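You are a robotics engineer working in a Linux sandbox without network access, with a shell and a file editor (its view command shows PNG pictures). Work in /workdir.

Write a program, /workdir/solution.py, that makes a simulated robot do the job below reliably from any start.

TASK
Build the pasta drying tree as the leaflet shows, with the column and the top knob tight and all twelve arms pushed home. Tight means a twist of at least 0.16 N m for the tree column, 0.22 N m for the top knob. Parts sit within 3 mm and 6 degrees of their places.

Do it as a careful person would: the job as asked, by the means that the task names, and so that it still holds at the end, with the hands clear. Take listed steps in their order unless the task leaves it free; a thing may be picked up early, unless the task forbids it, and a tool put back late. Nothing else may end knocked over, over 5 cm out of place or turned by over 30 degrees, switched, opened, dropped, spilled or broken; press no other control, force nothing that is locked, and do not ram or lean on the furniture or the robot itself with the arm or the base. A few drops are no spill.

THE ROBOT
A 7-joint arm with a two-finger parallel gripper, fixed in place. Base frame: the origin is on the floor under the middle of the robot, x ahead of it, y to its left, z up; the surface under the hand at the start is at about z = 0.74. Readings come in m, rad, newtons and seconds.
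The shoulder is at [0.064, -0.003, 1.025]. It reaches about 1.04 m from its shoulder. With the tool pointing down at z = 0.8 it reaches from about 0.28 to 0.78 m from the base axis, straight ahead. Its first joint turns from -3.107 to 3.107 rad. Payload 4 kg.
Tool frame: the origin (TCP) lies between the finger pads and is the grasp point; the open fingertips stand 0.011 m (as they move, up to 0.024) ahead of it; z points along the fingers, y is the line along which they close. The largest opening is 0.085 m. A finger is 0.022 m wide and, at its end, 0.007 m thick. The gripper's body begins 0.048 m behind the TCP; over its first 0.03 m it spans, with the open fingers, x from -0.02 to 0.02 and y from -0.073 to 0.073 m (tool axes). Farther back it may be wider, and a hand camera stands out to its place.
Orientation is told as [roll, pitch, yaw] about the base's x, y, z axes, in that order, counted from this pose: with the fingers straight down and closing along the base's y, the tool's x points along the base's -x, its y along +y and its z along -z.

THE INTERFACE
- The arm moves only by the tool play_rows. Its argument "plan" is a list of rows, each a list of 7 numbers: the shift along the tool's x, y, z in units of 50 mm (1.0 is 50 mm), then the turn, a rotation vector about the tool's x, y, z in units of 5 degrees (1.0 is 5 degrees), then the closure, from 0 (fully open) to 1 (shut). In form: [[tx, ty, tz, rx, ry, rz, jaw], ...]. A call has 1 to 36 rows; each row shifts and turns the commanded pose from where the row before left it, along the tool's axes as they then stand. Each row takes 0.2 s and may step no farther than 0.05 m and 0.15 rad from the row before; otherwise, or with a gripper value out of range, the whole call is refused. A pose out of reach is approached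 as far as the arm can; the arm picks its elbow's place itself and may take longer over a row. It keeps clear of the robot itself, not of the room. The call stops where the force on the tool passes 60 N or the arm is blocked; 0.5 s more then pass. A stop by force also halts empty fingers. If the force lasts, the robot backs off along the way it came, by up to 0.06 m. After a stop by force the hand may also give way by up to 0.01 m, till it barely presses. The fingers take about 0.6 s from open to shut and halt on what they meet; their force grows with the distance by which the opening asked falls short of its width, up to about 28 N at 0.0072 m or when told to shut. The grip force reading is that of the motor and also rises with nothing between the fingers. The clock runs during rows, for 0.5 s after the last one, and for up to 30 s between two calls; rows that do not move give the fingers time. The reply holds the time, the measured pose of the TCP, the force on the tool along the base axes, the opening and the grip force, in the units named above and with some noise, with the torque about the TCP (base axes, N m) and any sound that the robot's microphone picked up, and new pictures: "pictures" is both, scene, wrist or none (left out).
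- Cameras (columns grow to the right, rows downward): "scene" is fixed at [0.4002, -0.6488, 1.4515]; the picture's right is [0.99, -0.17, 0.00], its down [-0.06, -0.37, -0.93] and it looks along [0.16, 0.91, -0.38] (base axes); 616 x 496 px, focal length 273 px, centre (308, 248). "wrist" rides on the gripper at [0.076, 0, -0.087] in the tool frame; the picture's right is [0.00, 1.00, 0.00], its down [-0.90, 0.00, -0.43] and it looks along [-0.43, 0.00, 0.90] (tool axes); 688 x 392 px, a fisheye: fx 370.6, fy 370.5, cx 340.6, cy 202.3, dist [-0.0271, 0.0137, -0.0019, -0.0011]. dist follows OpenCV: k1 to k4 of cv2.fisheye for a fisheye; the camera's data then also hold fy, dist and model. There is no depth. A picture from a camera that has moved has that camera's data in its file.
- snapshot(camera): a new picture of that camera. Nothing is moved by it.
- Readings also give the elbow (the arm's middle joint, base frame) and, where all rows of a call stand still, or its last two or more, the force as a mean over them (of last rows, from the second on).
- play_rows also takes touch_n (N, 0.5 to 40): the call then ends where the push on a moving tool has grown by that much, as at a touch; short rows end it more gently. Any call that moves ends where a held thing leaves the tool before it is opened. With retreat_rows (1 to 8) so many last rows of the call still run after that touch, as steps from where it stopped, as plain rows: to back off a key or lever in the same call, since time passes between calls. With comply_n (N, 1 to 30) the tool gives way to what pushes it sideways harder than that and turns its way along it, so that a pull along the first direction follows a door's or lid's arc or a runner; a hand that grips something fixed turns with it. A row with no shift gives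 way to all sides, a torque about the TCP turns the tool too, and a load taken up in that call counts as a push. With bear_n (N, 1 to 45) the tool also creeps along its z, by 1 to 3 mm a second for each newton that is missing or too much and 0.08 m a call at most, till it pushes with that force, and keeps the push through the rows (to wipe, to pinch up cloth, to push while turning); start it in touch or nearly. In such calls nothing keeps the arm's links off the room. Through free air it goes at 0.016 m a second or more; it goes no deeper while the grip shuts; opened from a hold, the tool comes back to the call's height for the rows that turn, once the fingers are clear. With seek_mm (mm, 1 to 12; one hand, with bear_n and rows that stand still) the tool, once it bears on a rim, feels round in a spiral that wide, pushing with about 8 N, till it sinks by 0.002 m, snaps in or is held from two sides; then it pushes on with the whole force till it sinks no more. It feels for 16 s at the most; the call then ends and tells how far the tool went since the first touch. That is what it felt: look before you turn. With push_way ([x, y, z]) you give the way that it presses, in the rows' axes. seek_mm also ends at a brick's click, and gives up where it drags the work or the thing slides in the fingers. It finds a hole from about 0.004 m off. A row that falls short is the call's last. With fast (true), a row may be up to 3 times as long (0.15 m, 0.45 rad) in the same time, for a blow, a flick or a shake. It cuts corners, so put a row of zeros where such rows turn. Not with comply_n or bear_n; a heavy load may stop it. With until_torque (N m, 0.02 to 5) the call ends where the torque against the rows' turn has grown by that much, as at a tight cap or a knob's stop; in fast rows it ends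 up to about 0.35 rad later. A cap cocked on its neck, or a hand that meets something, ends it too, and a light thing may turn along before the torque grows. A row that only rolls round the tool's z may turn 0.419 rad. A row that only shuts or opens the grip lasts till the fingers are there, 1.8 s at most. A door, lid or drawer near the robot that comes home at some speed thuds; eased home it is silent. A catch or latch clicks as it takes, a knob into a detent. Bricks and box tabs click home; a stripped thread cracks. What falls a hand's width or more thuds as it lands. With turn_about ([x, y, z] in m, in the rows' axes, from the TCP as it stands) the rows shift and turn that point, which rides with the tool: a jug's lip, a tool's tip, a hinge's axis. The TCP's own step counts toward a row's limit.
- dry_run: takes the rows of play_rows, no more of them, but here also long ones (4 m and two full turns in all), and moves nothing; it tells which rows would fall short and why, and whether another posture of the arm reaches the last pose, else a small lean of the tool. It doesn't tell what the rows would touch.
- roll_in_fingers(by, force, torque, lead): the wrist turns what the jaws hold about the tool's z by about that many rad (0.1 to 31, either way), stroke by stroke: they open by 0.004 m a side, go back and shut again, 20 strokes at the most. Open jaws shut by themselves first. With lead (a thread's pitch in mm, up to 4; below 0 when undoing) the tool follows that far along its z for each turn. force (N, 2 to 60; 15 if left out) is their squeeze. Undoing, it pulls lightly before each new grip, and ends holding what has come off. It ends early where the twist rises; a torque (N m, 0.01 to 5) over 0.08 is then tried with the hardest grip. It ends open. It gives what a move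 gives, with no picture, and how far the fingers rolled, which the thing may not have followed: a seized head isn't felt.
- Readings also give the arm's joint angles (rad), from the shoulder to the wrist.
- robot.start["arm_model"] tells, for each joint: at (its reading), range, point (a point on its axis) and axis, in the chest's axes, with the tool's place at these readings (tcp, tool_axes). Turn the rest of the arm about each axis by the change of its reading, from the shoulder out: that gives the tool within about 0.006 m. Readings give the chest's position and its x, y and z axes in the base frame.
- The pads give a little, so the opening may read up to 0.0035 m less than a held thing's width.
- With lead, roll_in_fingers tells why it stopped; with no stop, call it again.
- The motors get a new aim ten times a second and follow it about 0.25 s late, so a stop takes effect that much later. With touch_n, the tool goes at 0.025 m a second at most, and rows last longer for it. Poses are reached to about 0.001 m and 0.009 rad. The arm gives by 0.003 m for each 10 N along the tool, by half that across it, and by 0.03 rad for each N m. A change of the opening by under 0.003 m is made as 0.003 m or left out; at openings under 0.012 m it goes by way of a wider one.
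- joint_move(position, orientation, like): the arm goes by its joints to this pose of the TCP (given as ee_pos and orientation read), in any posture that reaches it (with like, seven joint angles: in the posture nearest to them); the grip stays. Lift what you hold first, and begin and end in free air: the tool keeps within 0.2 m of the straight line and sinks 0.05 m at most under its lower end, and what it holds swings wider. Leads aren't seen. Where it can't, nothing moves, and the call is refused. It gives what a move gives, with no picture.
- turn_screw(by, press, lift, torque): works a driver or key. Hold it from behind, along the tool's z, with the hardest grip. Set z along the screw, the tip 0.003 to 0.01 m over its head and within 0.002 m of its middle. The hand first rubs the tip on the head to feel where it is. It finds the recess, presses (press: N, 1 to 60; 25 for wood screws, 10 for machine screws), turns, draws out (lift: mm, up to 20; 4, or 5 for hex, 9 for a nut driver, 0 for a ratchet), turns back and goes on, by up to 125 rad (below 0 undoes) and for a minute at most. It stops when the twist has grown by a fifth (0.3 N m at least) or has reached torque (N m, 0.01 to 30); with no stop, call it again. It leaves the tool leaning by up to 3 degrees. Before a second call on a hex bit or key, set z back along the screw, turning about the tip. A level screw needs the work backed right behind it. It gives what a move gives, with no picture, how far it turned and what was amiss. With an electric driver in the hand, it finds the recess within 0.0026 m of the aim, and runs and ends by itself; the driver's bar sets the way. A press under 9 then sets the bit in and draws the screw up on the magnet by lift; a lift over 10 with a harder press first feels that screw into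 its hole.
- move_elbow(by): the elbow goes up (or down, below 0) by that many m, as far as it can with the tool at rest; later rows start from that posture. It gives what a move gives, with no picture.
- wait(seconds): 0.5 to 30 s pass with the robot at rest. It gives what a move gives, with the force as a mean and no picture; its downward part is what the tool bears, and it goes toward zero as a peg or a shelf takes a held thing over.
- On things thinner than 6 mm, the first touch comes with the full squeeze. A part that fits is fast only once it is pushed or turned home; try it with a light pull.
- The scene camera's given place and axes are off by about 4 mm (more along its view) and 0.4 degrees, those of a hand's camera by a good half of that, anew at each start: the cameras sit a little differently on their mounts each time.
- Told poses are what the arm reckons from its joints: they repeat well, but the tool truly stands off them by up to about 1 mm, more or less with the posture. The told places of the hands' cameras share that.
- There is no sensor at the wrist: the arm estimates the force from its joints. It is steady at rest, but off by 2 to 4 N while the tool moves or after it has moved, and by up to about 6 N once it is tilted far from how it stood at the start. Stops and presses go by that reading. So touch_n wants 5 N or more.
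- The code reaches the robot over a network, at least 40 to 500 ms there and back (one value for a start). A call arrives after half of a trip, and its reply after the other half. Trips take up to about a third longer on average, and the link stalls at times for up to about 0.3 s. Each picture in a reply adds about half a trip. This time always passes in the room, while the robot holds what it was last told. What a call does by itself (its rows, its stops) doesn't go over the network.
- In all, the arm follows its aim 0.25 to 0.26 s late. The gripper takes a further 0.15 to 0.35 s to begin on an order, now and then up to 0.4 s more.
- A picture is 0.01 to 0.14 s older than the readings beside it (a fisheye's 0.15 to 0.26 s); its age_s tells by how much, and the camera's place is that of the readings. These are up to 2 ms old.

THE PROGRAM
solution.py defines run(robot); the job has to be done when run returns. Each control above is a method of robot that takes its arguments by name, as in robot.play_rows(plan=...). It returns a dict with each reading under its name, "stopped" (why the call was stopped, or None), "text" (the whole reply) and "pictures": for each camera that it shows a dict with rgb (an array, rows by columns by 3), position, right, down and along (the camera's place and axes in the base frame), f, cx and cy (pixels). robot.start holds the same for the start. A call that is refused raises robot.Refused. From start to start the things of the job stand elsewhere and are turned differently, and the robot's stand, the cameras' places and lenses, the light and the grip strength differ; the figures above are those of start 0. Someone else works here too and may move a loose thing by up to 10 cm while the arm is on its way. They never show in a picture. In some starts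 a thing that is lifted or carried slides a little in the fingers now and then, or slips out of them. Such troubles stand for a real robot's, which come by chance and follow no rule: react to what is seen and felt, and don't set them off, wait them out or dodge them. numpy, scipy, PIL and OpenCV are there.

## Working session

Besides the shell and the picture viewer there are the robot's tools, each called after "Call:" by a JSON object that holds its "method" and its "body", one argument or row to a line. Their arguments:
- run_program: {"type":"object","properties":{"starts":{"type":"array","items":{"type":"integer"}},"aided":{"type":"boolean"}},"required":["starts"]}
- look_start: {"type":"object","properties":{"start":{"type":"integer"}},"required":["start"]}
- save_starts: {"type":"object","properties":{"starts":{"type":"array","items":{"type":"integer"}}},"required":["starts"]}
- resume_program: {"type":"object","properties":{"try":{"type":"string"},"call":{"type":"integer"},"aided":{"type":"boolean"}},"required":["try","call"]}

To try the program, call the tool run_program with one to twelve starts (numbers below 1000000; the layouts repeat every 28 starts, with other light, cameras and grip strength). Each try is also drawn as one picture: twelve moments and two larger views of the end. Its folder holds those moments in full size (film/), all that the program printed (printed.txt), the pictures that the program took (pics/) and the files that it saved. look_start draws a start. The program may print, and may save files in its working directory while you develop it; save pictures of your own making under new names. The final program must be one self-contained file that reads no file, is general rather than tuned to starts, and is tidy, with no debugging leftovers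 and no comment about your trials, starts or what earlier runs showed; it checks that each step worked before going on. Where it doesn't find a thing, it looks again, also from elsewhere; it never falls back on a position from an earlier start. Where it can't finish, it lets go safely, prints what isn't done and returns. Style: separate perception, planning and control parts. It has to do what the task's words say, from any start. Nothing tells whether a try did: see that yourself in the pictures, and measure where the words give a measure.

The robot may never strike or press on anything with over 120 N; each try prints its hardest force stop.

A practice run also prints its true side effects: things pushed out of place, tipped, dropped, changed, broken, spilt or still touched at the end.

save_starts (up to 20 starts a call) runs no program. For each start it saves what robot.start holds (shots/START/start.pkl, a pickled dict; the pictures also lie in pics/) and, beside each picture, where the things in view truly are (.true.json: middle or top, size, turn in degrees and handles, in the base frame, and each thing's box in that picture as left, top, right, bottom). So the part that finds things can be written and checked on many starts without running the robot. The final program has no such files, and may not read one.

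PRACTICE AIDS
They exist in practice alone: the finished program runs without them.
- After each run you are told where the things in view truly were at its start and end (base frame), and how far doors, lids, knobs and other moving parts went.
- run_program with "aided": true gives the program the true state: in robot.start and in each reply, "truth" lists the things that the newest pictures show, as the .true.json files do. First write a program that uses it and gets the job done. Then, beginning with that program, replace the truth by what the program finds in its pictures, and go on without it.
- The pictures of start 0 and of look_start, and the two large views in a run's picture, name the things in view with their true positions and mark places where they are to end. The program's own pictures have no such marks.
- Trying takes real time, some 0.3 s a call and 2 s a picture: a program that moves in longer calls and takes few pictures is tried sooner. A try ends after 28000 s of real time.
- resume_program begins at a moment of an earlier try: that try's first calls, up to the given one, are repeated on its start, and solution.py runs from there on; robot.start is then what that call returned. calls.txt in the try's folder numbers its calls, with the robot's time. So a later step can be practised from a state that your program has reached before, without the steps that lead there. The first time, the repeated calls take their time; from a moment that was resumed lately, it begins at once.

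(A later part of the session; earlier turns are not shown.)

```bash
cd /workdir; ls runs; ls runs/011*; cat runs/011*/printed.txt
```

```text
002_start1
003_start0
004_start0
005_start0
006_start0
007_start0
008_start0
009_start0
010_start0
011_start0
011_start1
011_start2
011_start3
011_start4
011_start5
011_start6
runs/011_start0:
calls.txt
film
film.png
pics
printed.txt
solution.py
survey.pkl

runs/011_start1:
calls.txt
film
film.png
pics
printed.txt
solution.py
survey.pkl

runs/011_start2:
calls.txt
film
film.png
pics
printed.txt
solution.py
survey.pkl

runs/011_start3:
calls.txt
film
film.png
pics
printed.txt
solution.py
survey.pkl

runs/011_start4:
calls.txt
film
film.png
pics
printed.txt
solution.py
survey.pkl

runs/011_start5:
calls.txt
film
film.png
pics
printed.txt
solution.py
survey.pkl

runs/011_start6:
calls.txt
film
film.png
pics
printed.txt
solution.py
survey.pkl
5.6 134.0 [-0.0002 -0.0011 -0.0003] [1.805, 0.648, -0.86, 1.0, 0.478, 1.669, 1.401] [ 2.19  0.53  1.02 -0.    1.6   1.72]
8.0 115.0 [ 0.0007 -0.0003  0.0005] [1.496, 0.628, -0.792, 1.002, 0.433, 1.655, 1.433] [ 1.86  0.53  1.02 -0.    1.6   1.72]
10.5 96.0 [-0.0005 -0.0005  0.0004] [1.196, 0.611, -0.721, 1.004, 0.389, 1.642, 1.459] [ 1.53  0.53  1.02 -0.    1.6   1.72]
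13.1 77.0 [-0.0005 -0.0008  0.0002] [0.895, 0.595, -0.646, 1.009, 0.34, 1.63, 1.489] [ 1.21  0.53  1.02 -0.    1.6   1.72]
15.5 59.0 [-0.0005 -0.0004  0.0007] [0.602, 0.578, -0.565, 1.011, 0.295, 1.62, 1.522] [ 0.88  0.53  1.02 -0.    1.6   1.72]
18.1 40.0 [-0.0005 -0.0007 -0.0001] [0.311, 0.565, -0.48, 1.012, 0.246, 1.611, 1.553] [ 0.55  0.53  1.02 -0.    1.6   1.72]
20.6 21.0 [-0.0009 -0.0004 -0.0002] [0.03, 0.555, -0.389, 1.009, 0.202, 1.613, 1.585] [ 0.22  0.53  1.02 -0.    1.6   1.72]
23.0 2.0 [-0.0009 -0.001  -0.0003] [-0.257, 0.545, -0.297, 1.012, 0.148, 1.604, 1.62] [-0.1   0.53  1.02 -0.    1.6   1.72]
25.5 -16.0 [-0.0009 -0.0002 -0.001 ] [-0.536, 0.534, -0.201, 1.019, 0.101, 1.597, 1.651] [-0.43  0.53  1.02 -0.    1.6   1.72]
4.1 -77.0 [-0.0001 -0.0006 -0.0001] [-1.058, 0.532, 0.298, 1.021, -0.147, 1.611, -1.616] [-1.21  0.53  1.02 -0.    1.6  -1.72]
7.3 -59.0 [0.0003 0.0002 0.    ] [-0.77, 0.527, 0.215, 1.021, -0.103, 1.604, -1.641] [-0.88  0.53  1.02 -0.    1.6  -1.72]
10.4 -40.0 [-0.0001  0.0001 -0.0003] [-0.51, 0.524, 0.087, 1.021, -0.044, 1.599, -1.682] [-0.55  0.53  1.02 -0.    1.6  -1.72]
13.4 -21.0 [-0.0005  0.0003 -0.0002] [-0.225, 0.525, 0.007, 1.019, -0.003, 1.599, -1.71] [-0.23  0.53  1.02 -0.    1.6  -1.72]
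16.7 -2.0 [-0.0005 -0.0001 -0.0001] [0.042, 0.531, -0.113, 1.014, 0.056, 1.602, -1.754] [ 0.1   0.53  1.02 -0.    1.6  -1.72]
19.8 16.0 [-0.0002 -0.0001  0.0001] [0.332, 0.538, -0.19, 1.009, 0.096, 1.606, -1.778] [ 0.43  0.53  1.02 -0.    1.6  -1.72]
23.2 35.0 [-0.0011  0.0005  0.0005] [0.606, 0.548, -0.302, 1.004, 0.155, 1.613, -1.819] [ 0.76  0.53  1.02 -0.    1.6  -1.72]
26.4 54.0 [-0.0008  0.0003 -0.0001] [0.901, 0.56, -0.375, 0.998, 0.197, 1.62, -1.847] [ 1.08  0.53  1.02 -0.    1.6  -1.72]
29.4 73.0 [-0.0011 -0.0001  0.0005] [1.175, 0.571, -0.48, 1.0, 0.248, 1.621, -1.876] [ 1.41  0.53  1.02 -0.    1.6  -1.72]
3.7 -95.0 [-0.0003 -0.0005  0.0001] [-1.421, 0.529, 0.176, 1.014, -0.091, 1.609, -1.648] [-1.51  0.53  1.02 -0.    1.6  -1.72]
5.9 -76.0 [ 0.     -0.0001  0.0005] [-1.147, 0.529, 0.068, 1.011, -0.035, 1.607, -1.689] [-1.18  0.53  1.02 -0.    1.6  -1.72]
8.1 -57.0 [0.0004 0.0001 0.0003] [-0.881, 0.531, -0.049, 1.011, 0.021, 1.604, -1.731] [-0.85  0.53  1.02 -0.    1.6  -1.72]
10.2 -38.0 [-0.0002  0.0002  0.0002] [-0.59, 0.527, -0.122, 1.021, 0.061, 1.592, -1.754] [-0.52  0.53  1.02 -0.    1.6  -1.72]
12.3 -20.0 [-0.      0.0001  0.0001] [-0.309, 0.538, -0.223, 1.014, 0.117, 1.6, -1.798] [-0.2   0.53  1.02 -0.    1.6  -1.72]
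14.6 -1.0 [-0.0001  0.0002  0.    ] [-0.035, 0.552, -0.328, 1.004, 0.168, 1.613, -1.829] [ 0.13  0.53  1.02 -0.    1.6  -1.72]
16.9 18.0 [0.0005 0.0002 0.0002] [0.251, 0.564, -0.421, 1.0, 0.222, 1.62, -1.859] [ 0.46  0.53  1.02 -0.    1.6  -1.72]
19.1 37.0 [-0.0007 -0.0001 -0.0002] [0.539, 0.576, -0.511, 1.0, 0.274, 1.627, -1.895] [ 0.78  0.53  1.02 -0.    1.6  -1.72]
21.2 55.0 [-0.0007 -0.     -0.0006] [0.826, 0.592, -0.602, 1.004, 0.323, 1.63, -1.927] [ 1.11  0.53  1.02 -0.    1.6  -1.72]
4.8 130.0 [-0.0005 -0.0003  0.0001] [1.773, 0.627, -0.754, 0.993, 0.415, 1.66, 1.443] [ 2.12  0.53  1.02 -0.    1.6   1.72]
7.0 111.0 [0.0004 0.0001 0.    ] [1.47, 0.609, -0.684, 0.997, 0.372, 1.648, 1.471] [ 1.79  0.53  1.02 -0.    1.6   1.72]
9.2 92.0 [0.0007 0.0002 0.0004] [1.169, 0.595, -0.614, 0.997, 0.326, 1.635, 1.506] [ 1.46  0.53  1.02 -0.    1.6   1.72]
11.3 73.0 [0.0001 0.0002 0.0005] [0.874, 0.581, -0.536, 0.998, 0.279, 1.627, 1.531] [ 1.14  0.53  1.02 -0.    1.6   1.72]
13.3 55.0 [ 0.0002 -0.0006  0.    ] [0.583, 0.567, -0.454, 1.002, 0.236, 1.62, 1.562] [ 0.81  0.53  1.02 -0.    1.6   1.72]
15.4 36.0 [-0.0001  0.0005 -0.0001] [0.295, 0.557, -0.368, 1.002, 0.187, 1.614, 1.595] [ 0.48  0.53  1.02 -0.    1.6   1.72]
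17.4 17.0 [-0.0003  0.0002 -0.0001] [0.01, 0.546, -0.279, 1.005, 0.14, 1.611, 1.623] [ 0.15  0.53  1.02 -0.    1.6   1.72]
19.4 -2.0 [-0.0003 -0.0001  0.0004] [-0.272, 0.534, -0.188, 1.014, 0.093, 1.6, 1.656] [-0.17  0.53  1.02 -0.    1.6   1.72]
21.6 -20.0 [-0.0006  0.0005  0.0001] [-0.552, 0.529, -0.093, 1.016, 0.045, 1.6, 1.689] [-0.5   0.53  1.02 -0.    1.6   1.72]
3.8 -89.0 [-0.0005  0.0001 -0.0002] [-1.344, 0.527, 0.119, 1.016, -0.058, 1.604, -1.677] [-1.4   0.53  1.02 -0.    1.6  -1.72]
6.2 -70.0 [-0.0002 -0.0001 -0.0001] [-1.07, 0.527, 0.012, 1.014, -0.002, 1.602, -1.71] [-1.07  0.53  1.02 -0.    1.6  -1.72]
8.4 -51.0 [0.0002 0.     0.0003] [-0.778, 0.532, -0.061, 1.007, 0.035, 1.607, -1.737] [-0.75  0.53  1.02 -0.    1.6  -1.72]
10.8 -32.0 [ 0.0002 -0.0005 -0.0001] [-0.513, 0.538, -0.176, 1.007, 0.089, 1.606, -1.773] [-0.42  0.53  1.02 -0.    1.6  -1.72]
13.0 -14.0 [ 0.0005  0.0001 -0.0006] [-0.232, 0.548, -0.281, 1.004, 0.147, 1.611, -1.812] [-0.09  0.53  1.02 -0.    1.6  -1.72]
15.3 5.0 [-0.0003 -0.0002  0.0004] [0.047, 0.557, -0.377, 1.004, 0.195, 1.614, -1.85] [ 0.23  0.53  1.02 -0.    1.6  -1.72]
17.7 24.0 [-0.0002  0.0002  0.    ] [0.33, 0.572, -0.476, 0.998, 0.251, 1.625, -1.885] [ 0.56  0.53  1.02 -0.    1.6  -1.72]
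19.9 43.0 [ 0.      0.0005 -0.0004] [0.635, 0.583, -0.531, 0.997, 0.286, 1.63, -1.904] [ 0.89  0.53  1.02 -0.    1.6  -1.72]
22.2 61.0 [ 0.0006 -0.0001 -0.0008] [0.923, 0.599, -0.616, 0.995, 0.333, 1.639, -1.932] [ 1.22  0.53  1.02 -0.    1.6  -1.72]
4.0 -79.0 [-0.0003 -0.0005  0.0007] [-1.115, 0.525, 0.237, 1.023, -0.119, 1.602, -1.634] [-1.23  0.53  1.02 -0.    1.6  -1.72]
6.7 -60.0 [-0.0003 -0.0001  0.0003] [-0.848, 0.522, 0.119, 1.025, -0.058, 1.597, -1.672] [-0.91  0.53  1.02 -0.    1.6  -1.72]
9.2 -42.0 [0.0001 0.     0.0004] [-0.562, 0.524, 0.037, 1.019, -0.014, 1.597, -1.703] [-0.58  0.53  1.02 -0.    1.6  -1.72]
11.8 -23.0 [-0.0004 -0.0002 -0.0001] [-0.293, 0.527, -0.079, 1.018, 0.044, 1.597, -1.742] [-0.25  0.53  1.02 -0.    1.6  -1.72]
14.3 -4.0 [-0.0002 -0.0002 -0.0005] [-0.003, 0.532, -0.152, 1.014, 0.08, 1.6, -1.766] [ 0.07  0.53  1.02 -0.    1.6  -1.72]
16.8 15.0 [-0.0001  0.0002 -0.0003] [0.271, 0.543, -0.262, 1.011, 0.136, 1.606, -1.806] [ 0.4   0.53  1.02 -0.    1.6  -1.72]
19.5 33.0 [ 0.      0.0003 -0.0006] [0.543, 0.559, -0.379, 1.004, 0.199, 1.614, -1.847] [ 0.73  0.53  1.02 -0.    1.6  -1.72]
22.0 52.0 [-0.0001 -0.0005 -0.0004] [0.838, 0.565, -0.445, 1.005, 0.236, 1.618, -1.871] [ 1.06  0.53  1.02 -0.    1.6  -1.72]
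24.5 71.0 [-0.0005  0.0001 -0.001 ] [1.127, 0.581, -0.536, 1.002, 0.286, 1.627, -1.902] [ 1.38  0.53  1.02 -0.    1.6  -1.72]
5.4 107.0 [-0.0006 -0.0007 -0.0007] [1.375, 0.62, -0.744, 1.002, 0.407, 1.651, 1.445] [ 1.72  0.53  1.02 -0.    1.6   1.72]
7.9 88.0 [-0.0005 -0.0006 -0.0005] [1.073, 0.602, -0.672, 1.005, 0.363, 1.637, 1.48] [ 1.39  0.53  1.02 -0.    1.6   1.72]
10.5 69.0 [-0.     -0.0006 -0.0002] [0.777, 0.586, -0.593, 1.005, 0.316, 1.628, 1.511] [ 1.06  0.53  1.02 -0.    1.6   1.72]
13.1 50.0 [ 0.0004 -0.0006 -0.0001] [0.485, 0.572, -0.508, 1.007, 0.269, 1.62, 1.538] [ 0.73  0.53  1.02 -0.    1.6   1.72]
15.6 32.0 [-0.0005 -0.0008 -0.0008] [0.197, 0.56, -0.422, 1.011, 0.22, 1.613, 1.573] [ 0.41  0.53  1.02 -0.    1.6   1.72]
18.1 13.0 [-0.0003 -0.0001 -0.0003] [-0.086, 0.55, -0.332, 1.009, 0.171, 1.607, 1.606] [ 0.08  0.53  1.02 -0.    1.6   1.72]
20.6 -6.0 [-0.0004 -0.0007 -0.0003] [-0.368, 0.539, -0.236, 1.011, 0.12, 1.604, 1.635] [-0.25  0.53  1.02 -0.    1.6   1.72]
23.2 -25.0 [-0.0006 -0.0003 -0.0002] [-0.648, 0.534, -0.14, 1.011, 0.073, 1.604, 1.674] [-0.57  0.53  1.02 -0.    1.6   1.72]
25.9 -43.0 [-0.0004 -0.0006 -0.0002] [-0.923, 0.531, -0.038, 1.009, 0.021, 1.606, 1.705] [-0.9   0.53  1.02 -0.    1.6   1.72]
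```

```bash
cd /workdir && ls -la . src exp tmp runs | head -120 && cat build.sh && cat src/00_head.py src/10_geometry.py
```

```text
.:
total 60
drwxr-xr-x  9 agent agent  4096 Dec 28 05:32 .
drwxr-xr-x 22 root  root   4096 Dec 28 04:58 ..
-rwxr-xr-x  1 agent agent   272 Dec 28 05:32 build.sh
drwxr-xr-x  2 agent agent  4096 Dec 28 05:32 exp
drwxr-xr-x  2 agent agent  4096 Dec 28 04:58 pics
drwxr-xr-x 18 agent agent  4096 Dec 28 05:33 runs
drwxr-xr-x 16 agent agent  4096 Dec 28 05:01 shots
-rw-r--r--  1 agent agent 18792 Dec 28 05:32 solution.py
drwxr-xr-x  2 agent agent  4096 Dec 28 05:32 src
drwxr-xr-x  3 agent agent  4096 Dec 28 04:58 start0
drwxr-xr-x  2 agent agent  4096 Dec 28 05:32 tmp

exp:
total 12
drwxr-xr-x 2 agent agent 4096 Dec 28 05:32 .
drwxr-xr-x 9 agent agent 4096 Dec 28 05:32 ..
-rw-r--r-- 1 agent agent  894 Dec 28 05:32 survey.py

runs:
total 72
drwxr-xr-x 18 agent agent 4096 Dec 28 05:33 .
drwxr-xr-x  9 agent agent 4096 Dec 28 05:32 ..
drwxr-xr-x  3 agent agent 4096 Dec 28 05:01 002_start1
drwxr-xr-x  4 agent agent 4096 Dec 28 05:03 003_start0
drwxr-xr-x  4 agent agent 4096 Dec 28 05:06 004_start0
drwxr-xr-x  4 agent agent 4096 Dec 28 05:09 005_start0
drwxr-xr-x  4 agent agent 4096 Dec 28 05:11 006_start0
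drwxr-xr-x  4 agent agent 4096 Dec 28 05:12 007_start0
drwxr-xr-x  4 agent agent 4096 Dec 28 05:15 008_start0
drwxr-xr-x  4 agent agent 4096 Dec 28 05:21 009_start0
drwxr-xr-x  4 agent agent 4096 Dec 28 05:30 010_start0
drwxr-xr-x  4 agent agent 4096 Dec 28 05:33 011_start0
drwxr-xr-x  4 agent agent 4096 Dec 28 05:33 011_start1
drwxr-xr-x  4 agent agent 4096 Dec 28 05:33 011_start2
drwxr-xr-x  4 agent agent 4096 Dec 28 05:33 011_start3
drwxr-xr-x  4 agent agent 4096 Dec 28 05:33 011_start4
drwxr-xr-x  4 agent agent 4096 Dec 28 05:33 011_start5
drwxr-xr-x  4 agent agent 4096 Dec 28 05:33 011_start6

src:
total 32
drwxr-xr-x 2 agent agent 4096 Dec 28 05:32 .
drwxr-xr-x 9 agent agent 4096 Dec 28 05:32 ..
-rw-r--r-- 1 agent agent 1435 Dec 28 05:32 00_head.py
-rw-r--r-- 1 agent agent 4011 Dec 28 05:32 10_geometry.py
-rw-r--r-- 1 agent agent 7729 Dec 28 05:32 40_planning.py
-rw-r--r-- 1 agent agent 4723 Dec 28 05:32 60_control.py

tmp:
total 2676
drwxr-xr-x 2 agent agent    4096 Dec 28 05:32 .
drwxr-xr-x 9 agent agent    4096 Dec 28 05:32 ..
-rw-r--r-- 1 agent agent 1314232 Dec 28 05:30 a.png
-rw-r--r-- 1 agent agent 1382962 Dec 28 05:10 b.png
-rw-r--r-- 1 agent agent    2374 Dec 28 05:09 explib.py
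-rw-r--r-- 1 agent agent    1357 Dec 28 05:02 geo.py
-rw-r--r-- 1 agent agent   17898 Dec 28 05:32 lib.py
-rw-r--r-- 1 agent agent     996 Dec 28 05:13 mont.py
#!/bin/bash
# usage: build.sh [experiment.py]
cd /workdir
if [ -n "$1" ]; then cat $(ls src/[0-8]*.py) "$1" > solution.py; else cat src/[0-9]*.py > solution.py; fi
python3 -c "import ast;ast.parse(open('/workdir/solution.py').read())"
cat $(ls src/[0-8]*.py) > tmp/lib.py
"""Builds the pasta drying tree of the leaflet.

Order of the leaflet: column on the marble base; three times a hub and a spacer, each hub
turned 30 degrees further anticlockwise; the top knob; four arms per hub, from the bottom up.

Parts of this file: dimensions, geometry, perception, planning, control, the job.
All lengths are in metres, angles in radians, and places in the robot's base frame.
"""
import itertools
from dataclasses import dataclass, field, replace

import cv2
import numpy as np
from scipy import ndimage
from scipy.optimize import least_squares
from scipy.spatial.transform import Rotation

# ======================================================================================
# Dimensions
# ======================================================================================

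TABLE_Z = 0.74
BASE_RADIUS, BASE_HEIGHT, STUD_HEIGHT = 0.085, 0.024, 0.014
COLUMN_HEIGHT, SHOULDER_HEIGHT, ROD_RADIUS = 0.28, 0.13, 0.004
HUB_RADIUS, HUB_HEIGHT = 0.028, 0.028
SPACER_RADIUS, SPACER_HEIGHT = 0.014, 0.020
KNOB_RADIUS, KNOB_HEIGHT = 0.018, 0.046
ARM_RADIUS, ARM_LENGTH = 0.006, 0.16

MAX_OPENING = 0.0853
CAMERA_PLACE = np.array([0.076, 0.0, -0.087])
CAMERA_AXES = np.array([[0.0, 1.0, 0.0], [-0.9026, 0.0, -0.4305], [-0.4305, 0.0, 0.9026]])

UP = np.array([0.0, 0.0, 1.0])
TOOL_DOWN = np.diag([-1.0, 1.0, -1.0])


class Trouble(Exception):
    """A step did not work; the message says what was seen or felt."""


# ======================================================================================
# Geometry
# ======================================================================================

def unit(v):
    v = np.asarray(v, float)
    return v / np.maximum(np.linalg.norm(v, axis=-1, keepdims=True), 1e-12)


def wrap(angle, period=2 * np.pi):
    return (np.asarray(angle) + period / 2) % period - period / 2


def heading(angle):
    """Level unit vector(s) at this angle from the x axis."""
    angle = np.asarray(angle, float)
    return np.stack([np.cos(angle), np.sin(angle), np.zeros_like(angle)], -1)


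def bearing(v):
    return np.arctan2(v[..., 1], v[..., 0])


def at_height(point, z):
    return np.array([point[0], point[1], z], float)


def level_distance(a, b):
    return float(np.hypot(a[0] - b[0], a[1] - b[1]))


def about(axis, angle):
    """Rotation matrix, or stack of them, about the coordinate axis 0, 1 or 2."""
    angle = np.asarray(angle, float)
    i, j = (axis + 1) % 3, (axis + 2) % 3
    m = np.zeros(angle.shape + (3, 3))
    m[..., axis, axis] = 1.0
    m[..., i, i] = m[..., j, j] = np.cos(angle)
    m[..., j, i] = np.sin(angle)
    m[..., i, j] = -np.sin(angle)
    return m


def turn_matrix(rotvec):
    return Rotation.from_rotvec(rotvec).as_matrix()


def turn_vector(matrix):
    return Rotation.from_matrix(matrix).as_rotvec()


def tool_axes(camera_side, lean=0.0, roll=0.0):
    """Tool axes (columns) with the hand camera towards the bearing camera_side.

    A positive lean moves the wrist to the camera's side; roll turns about the tool's x.
    """
    return about(2, camera_side) @ about(1, lean) @ about(0, np.pi + np.asarray(roll))


@dataclass
class Pose:
    """A place and axes (columns); both may be stacks."""
    p: np.ndarray
    R: np.ndarray

    def world(self, local):
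        return self.p + np.asarray(local) @ self.R.T

    def local(self, point):
        return (np.asarray(point) - self.p) @ self.R

    def shifted(self, by):
        return Pose(self.p + by, self.R)

    def turned(self, centre, rotvec):
        m = turn_matrix(rotvec)
        return Pose(centre + m @ (self.p - centre), m @ self.R)

    def towards(self, other, fraction):
        step = turn_vector(other.R @ self.R.T)
        return Pose(self.p + fraction * (other.p - self.p), turn_matrix(fraction * step) @ self.R)

    def gap(self, other):
        return (float(np.linalg.norm(other.p - self.p)),
                float(np.linalg.norm(turn_vector(other.R @ self.R.T))))

    def __getitem__(self, index):
        return Pose(self.p[index], self.R[index])


def stack(poses):
    return Pose(np.array([s.p for s in poses]), np.array([s.R for s in poses]))


def holding(local, point, R):
    """The pose with axes R that brings the tool-frame point local to point."""
    return Pose(np.asarray(point) - R @ np.asarray(local), R)


@dataclass
class Cylinder:
    """Upright cylinder standing on foot."""
    foot: np.ndarray
    radius: float
    height: float

    def distance(self, pts):
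        d = pts - self.foot
        radial = np.hypot(d[..., 0], d[..., 1]) - self.radius
        axial = np.abs(d[..., 2] - self.height / 2) - self.height / 2
        outside = np.hypot(np.maximum(radial, 0), np.maximum(axial, 0))
        return outside + np.minimum(np.maximum(radial, axial), 0)


@dataclass
class Capsule:
    a: np.ndarray
    b: np.ndarray
    radius: float

    def distance(self, pts):
        d, along = pts - self.a, self.b - self.a
        t = np.clip(d @ along / (along @ along + 1e-12), 0, 1)
        return np.linalg.norm(d - t[..., None] * along, axis=-1) - self.radius


@dataclass
class Box:
    pose: Pose
    half: np.ndarray

    def distance(self, pts):
        d = np.abs(self.pose.local(pts)) - self.half
        return np.linalg.norm(np.maximum(d, 0), axis=-1) + np.minimum(d.max(-1), 0)


@dataclass
class Floor:
    """Everything below a height."""
    z: float

    def distance(self, pts):
        return pts[..., 2] - self.z
```

```bash
cd /workdir && cat src/40_planning.py src/60_control.py exp/survey.py tmp/geo.py tmp/mont.py
```

```text
# ======================================================================================
# Planning: kinematics, clearances, paths
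# ======================================================================================

def fingertip_reach(opening):
    """How far the fingertips stand ahead of the TCP; the fingers swing on 57.5 mm links."""
    return float(np.sqrt(0.0575 ** 2 - (opening / 2 - 0.0057) ** 2)) - 0.033


def finger_spheres(opening):
    """Rows of (x, y, z, radius) in the tool frame that fill the two finger pads."""
    tip, inner = fingertip_reach(opening), opening / 2
    one = [(x, inner + 0.0035, tip - s, 0.0035)
           for s in (0.0035, 0.010, 0.017, 0.024, 0.031) for x in (-0.0078, 0.0, 0.0078)]
    one += [(x, inner + 0.008, tip - s, 0.005) for s in (0.020, 0.030) for x in (-0.005, 0.005)]
    return np.array(one + [(x, -y, z, r) for x, y, z, r in one])


def body_spheres(opening):
    """The same for the finger links, the gripper's body, the cameras and the wrist."""
    tip, inner = fingertip_reach(opening), opening / 2
    one = [(x, inner + 0.008, tip - 0.045, 0.009) for x in (-0.011, 0.011)]
    one += [(x, inner + 0.023, tip - 0.051, 0.009) for x in (-0.006, 0.006)]
    one += [(0, 0.027, -0.066, 0.02), (0, 0.044 + inner / 4, -0.066, 0.02), (0.06, 0.025, -0.14, 0.025)]
    middle = [(0, 0, -0.068, 0.02), (-0.044, 0, -0.088, 0.016), (-0.044, 0, -0.106, 0.016),
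              (0.080, 0, -0.094, 0.024), (0.05, 0, -0.11, 0.014), (0, 0, -0.31, 0.055)]
    middle += [(0, 0, -z, 0.04) for z in (0.115, 0.145, 0.18, 0.22, 0.26)]
    return np.array(one + [(x, -y, z, r) for x, y, z, r in one] + middle)


def hand_spheres(opening):
    return np.vstack([finger_spheres(opening), body_spheres(opening)])


def rod_spheres(a, b, radius):
    count = int(np.ceil(np.linalg.norm(np.subtract(b, a)) / radius / 1.5)) + 1
    return np.c_[np.linspace(a, b, count), np.full(count, radius)]


def clearance(poses, spheres, obstacles):
    """Smallest gap between the spheres, carried by each of the poses, and the obstacles."""
    pts = poses.p[..., None, :] + spheres[:, :3] @ np.swapaxes(poses.R, -1, -2)
    return point_clearance(pts, spheres[:, 3], obstacles)


def point_clearance(pts, radii, obstacles):
    gap = np.full(pts.shape[:-2], 1.0)
    for shape in obstacles:
        gap = np.minimum(gap, (shape.distance(pts) - radii).min(-1))
    return gap


class Kinematics:
    """The arm with its elbow up: a posture is joints 1, 2, 4, 5, 6 and 7."""

    LOW = np.array([-2.9, -0.6, 0.16, -2.4, 0.35, -2.95])
    HIGH = np.array([2.9, 1.7, 2.47, 2.4, 2.0, 2.95])
    LINK_RADIUS = 0.055

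    def __init__(self, start):
        model = start["arm_model"]
        point = np.array(model["point"])
        chest, axes = np.array(start["chest position"]), np.array(start["chest axes"])
        self.shoulder = chest + np.array([point[0, 0], point[0, 1], point[1, 2]]) @ axes
        self.upper = np.linalg.norm(point[3] - point[1])
        self.fore = np.linalg.norm(point[5] - point[3])
        self.hand = np.linalg.norm(np.array(model["tcp"]) - point[5])

    def inverse(self, poses):
        d = poses.p - self.hand * poses.R[..., 2] - self.shoulder
        out = np.hypot(d[..., 0], d[..., 1])
        bend = (out ** 2 + d[..., 2] ** 2 - self.upper ** 2 - self.fore ** 2) / (2 * self.upper * self.fore)
        q1, q4 = bearing(d), np.arccos(np.clip(bend, -1, 1))
        q2 = np.arctan2(out, d[..., 2]) - np.arctan2(self.fore * np.sin(q4), self.upper + self.fore * np.cos(q4))
        m = np.swapaxes(about(2, q1) @ about(1, q2 + q4), -1, -2) @ poses.R @ about(2, np.pi)
        q5 = -np.arctan2(m[..., 1, 2], m[..., 0, 2])
        q6 = np.arccos(np.clip(m[..., 2, 2], -1, 1))
        q7 = -np.arctan2(m[..., 2, 1], -m[..., 2, 0])
        return np.stack([q1, q2, q4, q5, q6, q7], -1)

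    def forward(self, q):
        """Elbow, wrist and tool pose."""
        upper = about(2, q[..., 0]) @ about(1, q[..., 1])
        fore = upper @ about(1, q[..., 2])
        R = fore @ about(2, -q[..., 3]) @ about(1, q[..., 4]) @ about(2, np.pi - q[..., 5])
        elbow = self.shoulder + self.upper * upper[..., 2]
        wrist = elbow + self.fore * fore[..., 2]
        return elbow, wrist, Pose(wrist + self.hand * R[..., 2], R)

    def margin(self, q):
        """How far the posture is from the nearest end of a joint's working range."""
        return np.minimum(q - self.LOW, self.HIGH - q).min(-1)

    def link_clearance(self, q, obstacles):
        elbow, wrist, _ = self.forward(q)
        pts = [elbow + t * (wrist - elbow) for t in (0, 0.17, 0.33, 0.5, 0.67, 0.83)]
        pts += [elbow + t * (self.shoulder - elbow) for t in (0.15, 0.3, 0.45)]
        return point_clearance(np.stack(pts, -2), self.LINK_RADIUS, obstacles)

    def bearing_of(self, point):
        return bearing(np.asarray(point) - self.shoulder)

    def range_of(self, point):
        return level_distance(point, self.shoulder)


class PathPlanner:
    """Finds paths that are straight in joint space between a few raised or drawn-in postures."""

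    MARGIN = 0.02

    def __init__(self, kinematics):
        self.kin = kinematics

    def plan(self, q_from, q_to, spheres, obstacles):
        """A dense stack of tool poses from one posture to the other, or None."""
        ends = self.gaps(np.array([q_from, q_to]), spheres, obstacles)
        for corners in sorted(self.routes(q_from, q_to), key=self.duration):
            q = self.sample(corners, 0.04)
            poses = self.kin.forward(q)[2]
            need = np.full(len(q), self.MARGIN)
            for end, index in zip(ends, (0, -1)):
                travel = np.linalg.norm(poses.p - poses.p[index], axis=1)
                need = np.minimum(need, end - 0.001 + 0.2 * travel)
            if np.all(self.gaps(q, spheres, obstacles) >= need):
                return [self.kin.forward(self.sample(corners[i:i + 2], 0.01))[2]
                        for i in range(len(corners) - 1)]
        return None

    def gaps(self, q, spheres, obstacles):
        return np.minimum(clearance(self.kin.forward(q)[2], spheres, obstacles),
                          self.kin.link_clearance(q, obstacles))

    def routes(self, q_from, q_to):
        yield np.array([q_from, q_to])
        for fractions in ((0.5,), (0.0,), (1.0,), (0.25, 0.75), (0.0, 1.0)):
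            line = np.array([q_from + t * (q_to - q_from) for t in fractions])
            for rise, inward, upright in itertools.product(
                    (0.03, 0.08, 0.15, 0.23, 0.32, 0.42), (0.0, 0.08, 0.17, 0.28, -0.08), (False, True)):
                via = self.displaced(line, rise, inward, upright)
                if via is not None:
                    yield np.vstack([q_from, via, q_to])

    def displaced(self, q, rise, inward, upright):
        """The postures with the tool higher, nearer to the robot and perhaps upright."""
        poses = self.kin.forward(q)[2]
        R = poses.R
        if upright:
            R = turn_matrix(unit(np.cross(R[..., 2], -UP)) * np.arccos(np.clip(-R[:, 2:, 2], -1, 1))) @ R
        via = self.kin.inverse(Pose(poses.p + rise * UP - inward * heading(q[:, 0]), R))
        via[:, 5] = np.clip(q[:, 5] + wrap(via[:, 5] - q[:, 5]), self.kin.LOW[5], self.kin.HIGH[5])
        return via if np.all(self.kin.margin(via) >= 0) else None

    @staticmethod
    def duration(corners):
        steps = np.abs(np.diff(corners, axis=0)) * [1.6, 1.6, 1.2, 1.0, 1.0, 1.0]
        return float(np.linalg.norm(steps, axis=1).sum()) + 0.15 * len(steps)

    @staticmethod
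    def sample(corners, step):
        parts = [np.linspace(a, b, int(np.abs(b - a).max() / step) + 2) for a, b in zip(corners, corners[1:])]
        return np.vstack(parts)


# ======================================================================================
# Control: rows for the arm and the fingers
# ======================================================================================

class Arm:
    """Turns poses and paths into rows and keeps the latest readings."""

    SHIFT_UNIT, TURN_UNIT, MAX_ROWS = 0.05, np.radians(5), 36

    def __init__(self, robot):
        self.robot = robot
        self.kin = Kinematics(robot.start)
        self.planner = PathPlanner(self.kin)
        self.closure = 0.0
        self.read(robot.start)
        self.aim = self.pose

    def read(self, reply):
        self.reply = reply
        self.pose = Pose(np.array(reply["ee_pos"]),
                         Rotation.from_euler("xyz", reply["orientation"]).as_matrix() @ TOOL_DOWN)
        self.opening = reply["width"]
        self.force = np.array(reply["force"])
        return reply

    def posture(self):
        """The elbow-up posture for the present pose, on the winding that the wrist really has."""
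        q = self.kin.inverse(self.pose)
        roll = self.reply["joint angles"][6]
        q[5] = roll + wrap(q[5] - roll)
        return q

    def play(self, poses, **options):
        """Steps the commanded pose through the poses; returns why it stopped early, or None."""
        for first in range(0, len(poses), self.MAX_ROWS):
            rows = []
            for pose in poses[first:first + self.MAX_ROWS]:
                shift = self.aim.local(pose.p) / self.SHIFT_UNIT
                turn = turn_vector(self.aim.R.T @ pose.R) / self.TURN_UNIT
                rows.append([float(v) for v in (*shift, *turn, self.closure)])
                self.aim = pose
            reply = self.read(self.robot.play_rows(plan=rows, **options))
            shift, turn = self.aim.gap(self.pose)
            if reply["stopped"] or shift > 0.008 or turn > 0.04:
                self.aim = self.pose
                return reply["stopped"] or "fell short"
        return None

    def line(self, start, goal, step=0.04, turn=0.13):
        """Poses along the straight line, at most one step apart."""
        shift, angle = start.gap(goal)
        count = int(max(1, np.ceil(shift / step), np.ceil(angle / turn)))
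        return [start.towards(goal, (i + 1) / count) for i in range(count)]

    def move(self, goal, step=0.04, turn=0.13, **options):
        return self.play(self.line(self.aim, goal, step, turn), **options)

    def travel(self, goal, obstacles, load=None, opening=None):
        """Goes to the goal round the obstacles; load is spheres for a held thing."""
        spheres = hand_spheres(max(self.opening, opening or 0.0))
        if load is not None:
            spheres = np.vstack([spheres, load])
        q_goal = self.kin.inverse(goal)
        if self.kin.margin(q_goal) < -0.06:
            raise Trouble("a pose is out of reach")
        if opening is not None:
            self.closure = self.closure_for(opening)
        for _ in range(3):
            legs = self.planner.plan(self.posture(), q_goal, spheres, obstacles)
            if legs is None:
                raise Trouble("no clear path to a pose")
            stop = self.play(self.paced(legs, goal))
            if stop is None:
                return
            if stop != "fell short":
                raise Trouble(f"the arm was stopped on its way: {stop}")
            self.raise_elbow()
        raise Trouble("the arm fell short of a pose")

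    def paced(self, legs, goal):
        """Row poses along dense legs, with a rest at each corner."""
        poses = []
        for leg in legs:
            shifts = np.linalg.norm(np.diff(leg.p, axis=0), axis=1) / 0.04
            turns = np.linalg.norm(turn_vector(leg.R[1:] @ np.swapaxes(leg.R[:-1], 1, 2)), axis=1) / 0.13
            effort = np.r_[0, np.cumsum(np.maximum(shifts, turns))]
            for mark in np.linspace(0, effort[-1], int(np.ceil(effort[-1])) + 1)[1:]:
                index = np.interp(mark, effort, np.arange(len(effort)))
                low = min(int(index), len(effort) - 2)
                pose = leg[low].towards(leg[low + 1], index - low)
                poses += self.line(poses[-1] if poses else self.aim, pose, 0.049, 0.148)
            poses += poses[-1:]
        return poses[:-1] + self.line(poses[-1] if poses else self.aim, goal)

    def raise_elbow(self):
        self.read(self.robot.move_elbow(by=0.3))
        self.aim = self.pose

    @staticmethod
    def closure_for(opening):
        return float(np.clip(1 - opening / MAX_OPENING, 0, 1))

    def grip(self, opening, **options):
        self.closure = self.closure_for(opening)
        self.play([self.aim], **options)
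        return self.opening


import pickle
def run(robot):
    arm=Arm(robot); log=[]
    b=np.array([t['centre'] for t in robot.start['truth']]); az=arm.kin.bearing_of(b)
    mid=(az.min()+az.max())/2
    arm.move(Pose(at_height(arm.pose.p,1.10),arm.pose.R))
    a0=arm.kin.bearing_of(arm.pose.p); s=1 if a0>mid else -1
    for a in mid+s*np.radians(np.arange(90,-61,-18.75)):
        R=tool_axes(a+s*np.pi/2)
        goal=holding(CAMERA_PLACE,at_height(arm.kin.shoulder+0.52*heading(a),1.175),R)
        arm.travel(goal,[Floor(1.04)])
        r=robot.snapshot(camera='wrist')
        print(arm.reply['time'],np.round(np.degrees(a)),np.round(arm.pose.p-goal.p,4),arm.reply['joint angles'],np.round(arm.kin.inverse(goal),2))
        log.append(dict(pic=r['pictures']['wrist'],truth=r['truth'],reply={k:v for k,v in arm.reply.items() if k!='truth'}))
    pickle.dump(dict(start=robot.start,log=log),open('survey.pkl','wb'))
import numpy as np, cv2, json, pickle
from scipy.spatial.transform import Rotation as Rot
def rays(cam, uv):
    uv=np.atleast_2d(np.asarray(uv,float))
    x=(uv[:,0]-cam['cx'])/cam['f']; y=(uv[:,1]-cam['cy'])/cam.get('fy',cam['f'])
    if cam.get('model')=='fisheye':
        k=cam['dist']; rd=np.hypot(x,y); th=rd.copy()
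        for _ in range(8):
            t2=th*th
            th=rd/(1+k[0]*t2+k[1]*t2**2+k[2]*t2**3+k[3]*t2**4)
        s=np.sin(th)/np.maximum(rd,1e-9)
        d=np.stack([x*s,y*s,np.cos(th)],1)
    else:
        d=np.stack([x,y,np.ones_like(x)],1); d/=np.linalg.norm(d,axis=1,keepdims=True)
    return d@np.array([cam['right'],cam['down'],cam['along']])
def on_plane(cam,uv,z):
    d=rays(cam,uv); p=np.array(cam['position'])
    return p+d*((z-p[2])/d[:,2])[:,None]
def project(cam,P):
    P=np.atleast_2d(P)
    q=(P-np.array(cam['position']))@np.array([cam['right'],cam['down'],cam['along']]).T
    if cam.get('model')=='fisheye':
        k=cam['dist']; r=np.hypot(q[:,0],q[:,1]); th=np.arctan2(r,q[:,2]); t2=th*th
        s=th*(1+k[0]*t2+k[1]*t2**2+k[2]*t2**3+k[3]*t2**4)/np.maximum(r,1e-9)
    else: s=1/q[:,2]
    return np.stack([cam['cx']+cam['f']*q[:,0]*s,cam['cy']+cam.get('fy',cam['f'])*q[:,1]*s],1)
def load(path):
    c=json.load(open(path.replace('.png','.json'))); c['rgb']=cv2.imread(path)[:,:,::-1].copy(); return c
import sys,cv2,glob,numpy as np
def mont(files,cols,out,scale=1.0):
    ims=[cv2.imread(f) if isinstance(f,str) else f for f in files]
    for f,i in zip(files,ims):
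        if isinstance(f,str): cv2.putText(i,f.split('/')[-1][:-4],(4,16),0,0.55,(0,255,255),2)
    h=max(i.shape[0] for i in ims); w=max(i.shape[1] for i in ims)
    ims=[cv2.copyMakeBorder(i,0,h-i.shape[0],0,w-i.shape[1],0) for i in ims]
    while len(ims)%cols: ims.append(ims[0]*0)
    m=np.vstack([np.hstack(ims[k:k+cols]) for k in range(0,len(ims),cols)])
    cv2.imwrite(out,cv2.resize(m,None,fx=scale,fy=scale,interpolation=cv2.INTER_AREA))
if __name__=='__main__':
    d=glob.glob(f'/workdir/runs/{sys.argv[1]}_*')[0]
    f=sorted(glob.glob(d+'/pics/*_wrist.png'))
    sl=eval('np.s_['+sys.argv[2]+']') if len(sys.argv)>2 else np.s_[1:]
    f=list(np.array(f)[sl]); print(len(f))
    mont([str(x) for x in f],int(sys.argv[3]) if len(sys.argv)>3 else 3,'/workdir/tmp/a.png',float(sys.argv[4]) if len(sys.argv)>4 else 0.75)
```

```bash
cd /workdir && python3 tmp/mont.py 011_start0 1: 3 0.9 2>&1; ls runs/011_start0 runs/011_start0/pics; cat runs/011_start0/printed.txt | head -20
```

```text
Traceback (most recent call last):
  File "/workdir/tmp/mont.py", line 12, in <module>
    d=glob.glob(f'/workdir/runs/{sys.argv[1]}_*')[0]
      ~~~~~~~~~~~~~~~~~~~~~~~~~~~~~~~~~~~~~~~~~~~^^^
IndexError: list index out of range
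runs/011_start0:
calls.txt
film
film.png
pics
printed.txt
solution.py
survey.pkl

runs/011_start0/pics:
000_scene.json
000_scene.png
000_wrist.json
000_wrist.png
004_wrist.json
004_wrist.png
006_wrist.json
006_wrist.png
008_wrist.json
008_wrist.png
011_wrist.json
011_wrist.png
013_wrist.json
013_wrist.png
016_wrist.json
016_wrist.png
018_wrist.json
018_wrist.png
020_wrist.json
020_wrist.png
023_wrist.json
023_wrist.png
5.6 134.0 [-0.0002 -0.0011 -0.0003] [1.805, 0.648, -0.86, 1.0, 0.478, 1.669, 1.401] [ 2.19  0.53  1.02 -0.    1.6   1.72]
8.0 115.0 [ 0.0007 -0.0003  0.0005] [1.496, 0.628, -0.792, 1.002, 0.433, 1.655, 1.433] [ 1.86  0.53  1.02 -0.    1.6   1.72]
10.5 96.0 [-0.0005 -0.0005  0.0004] [1.196, 0.611, -0.721, 1.004, 0.389, 1.642, 1.459] [ 1.53  0.53  1.02 -0.    1.6   1.72]
13.1 77.0 [-0.0005 -0.0008  0.0002] [0.895, 0.595, -0.646, 1.009, 0.34, 1.63, 1.489] [ 1.21  0.53  1.02 -0.    1.6   1.72]
15.5 59.0 [-0.0005 -0.0004  0.0007] [0.602, 0.578, -0.565, 1.011, 0.295, 1.62, 1.522] [ 0.88  0.53  1.02 -0.    1.6   1.72]
18.1 40.0 [-0.0005 -0.0007 -0.0001] [0.311, 0.565, -0.48, 1.012, 0.246, 1.611, 1.553] [ 0.55  0.53  1.02 -0.    1.6   1.72]
20.6 21.0 [-0.0009 -0.0004 -0.0002] [0.03, 0.555, -0.389, 1.009, 0.202, 1.613, 1.585] [ 0.22  0.53  1.02 -0.    1.6   1.72]
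23.0 2.0 [-0.0009 -0.001  -0.0003] [-0.257, 0.545, -0.297, 1.012, 0.148, 1.604, 1.62] [-0.1   0.53  1.02 -0.    1.6   1.72]
25.5 -16.0 [-0.0009 -0.0002 -0.001 ] [-0.536, 0.534, -0.201, 1.019, 0.101, 1.597, 1.651] [-0.43  0.53  1.02 -0.    1.6   1.72]
```

```bash
cd /workdir && sed -i "s#d=glob.glob(f'/workdir/runs/{sys.argv\[1\]}_\*')\[0\]#d=sorted(glob.glob(f'/workdir/runs/{sys.argv[1]}*'))[0]#" tmp/mont.py && python3 tmp/mont.py 011_start0 1: 3 0.9
```

```text
9
```

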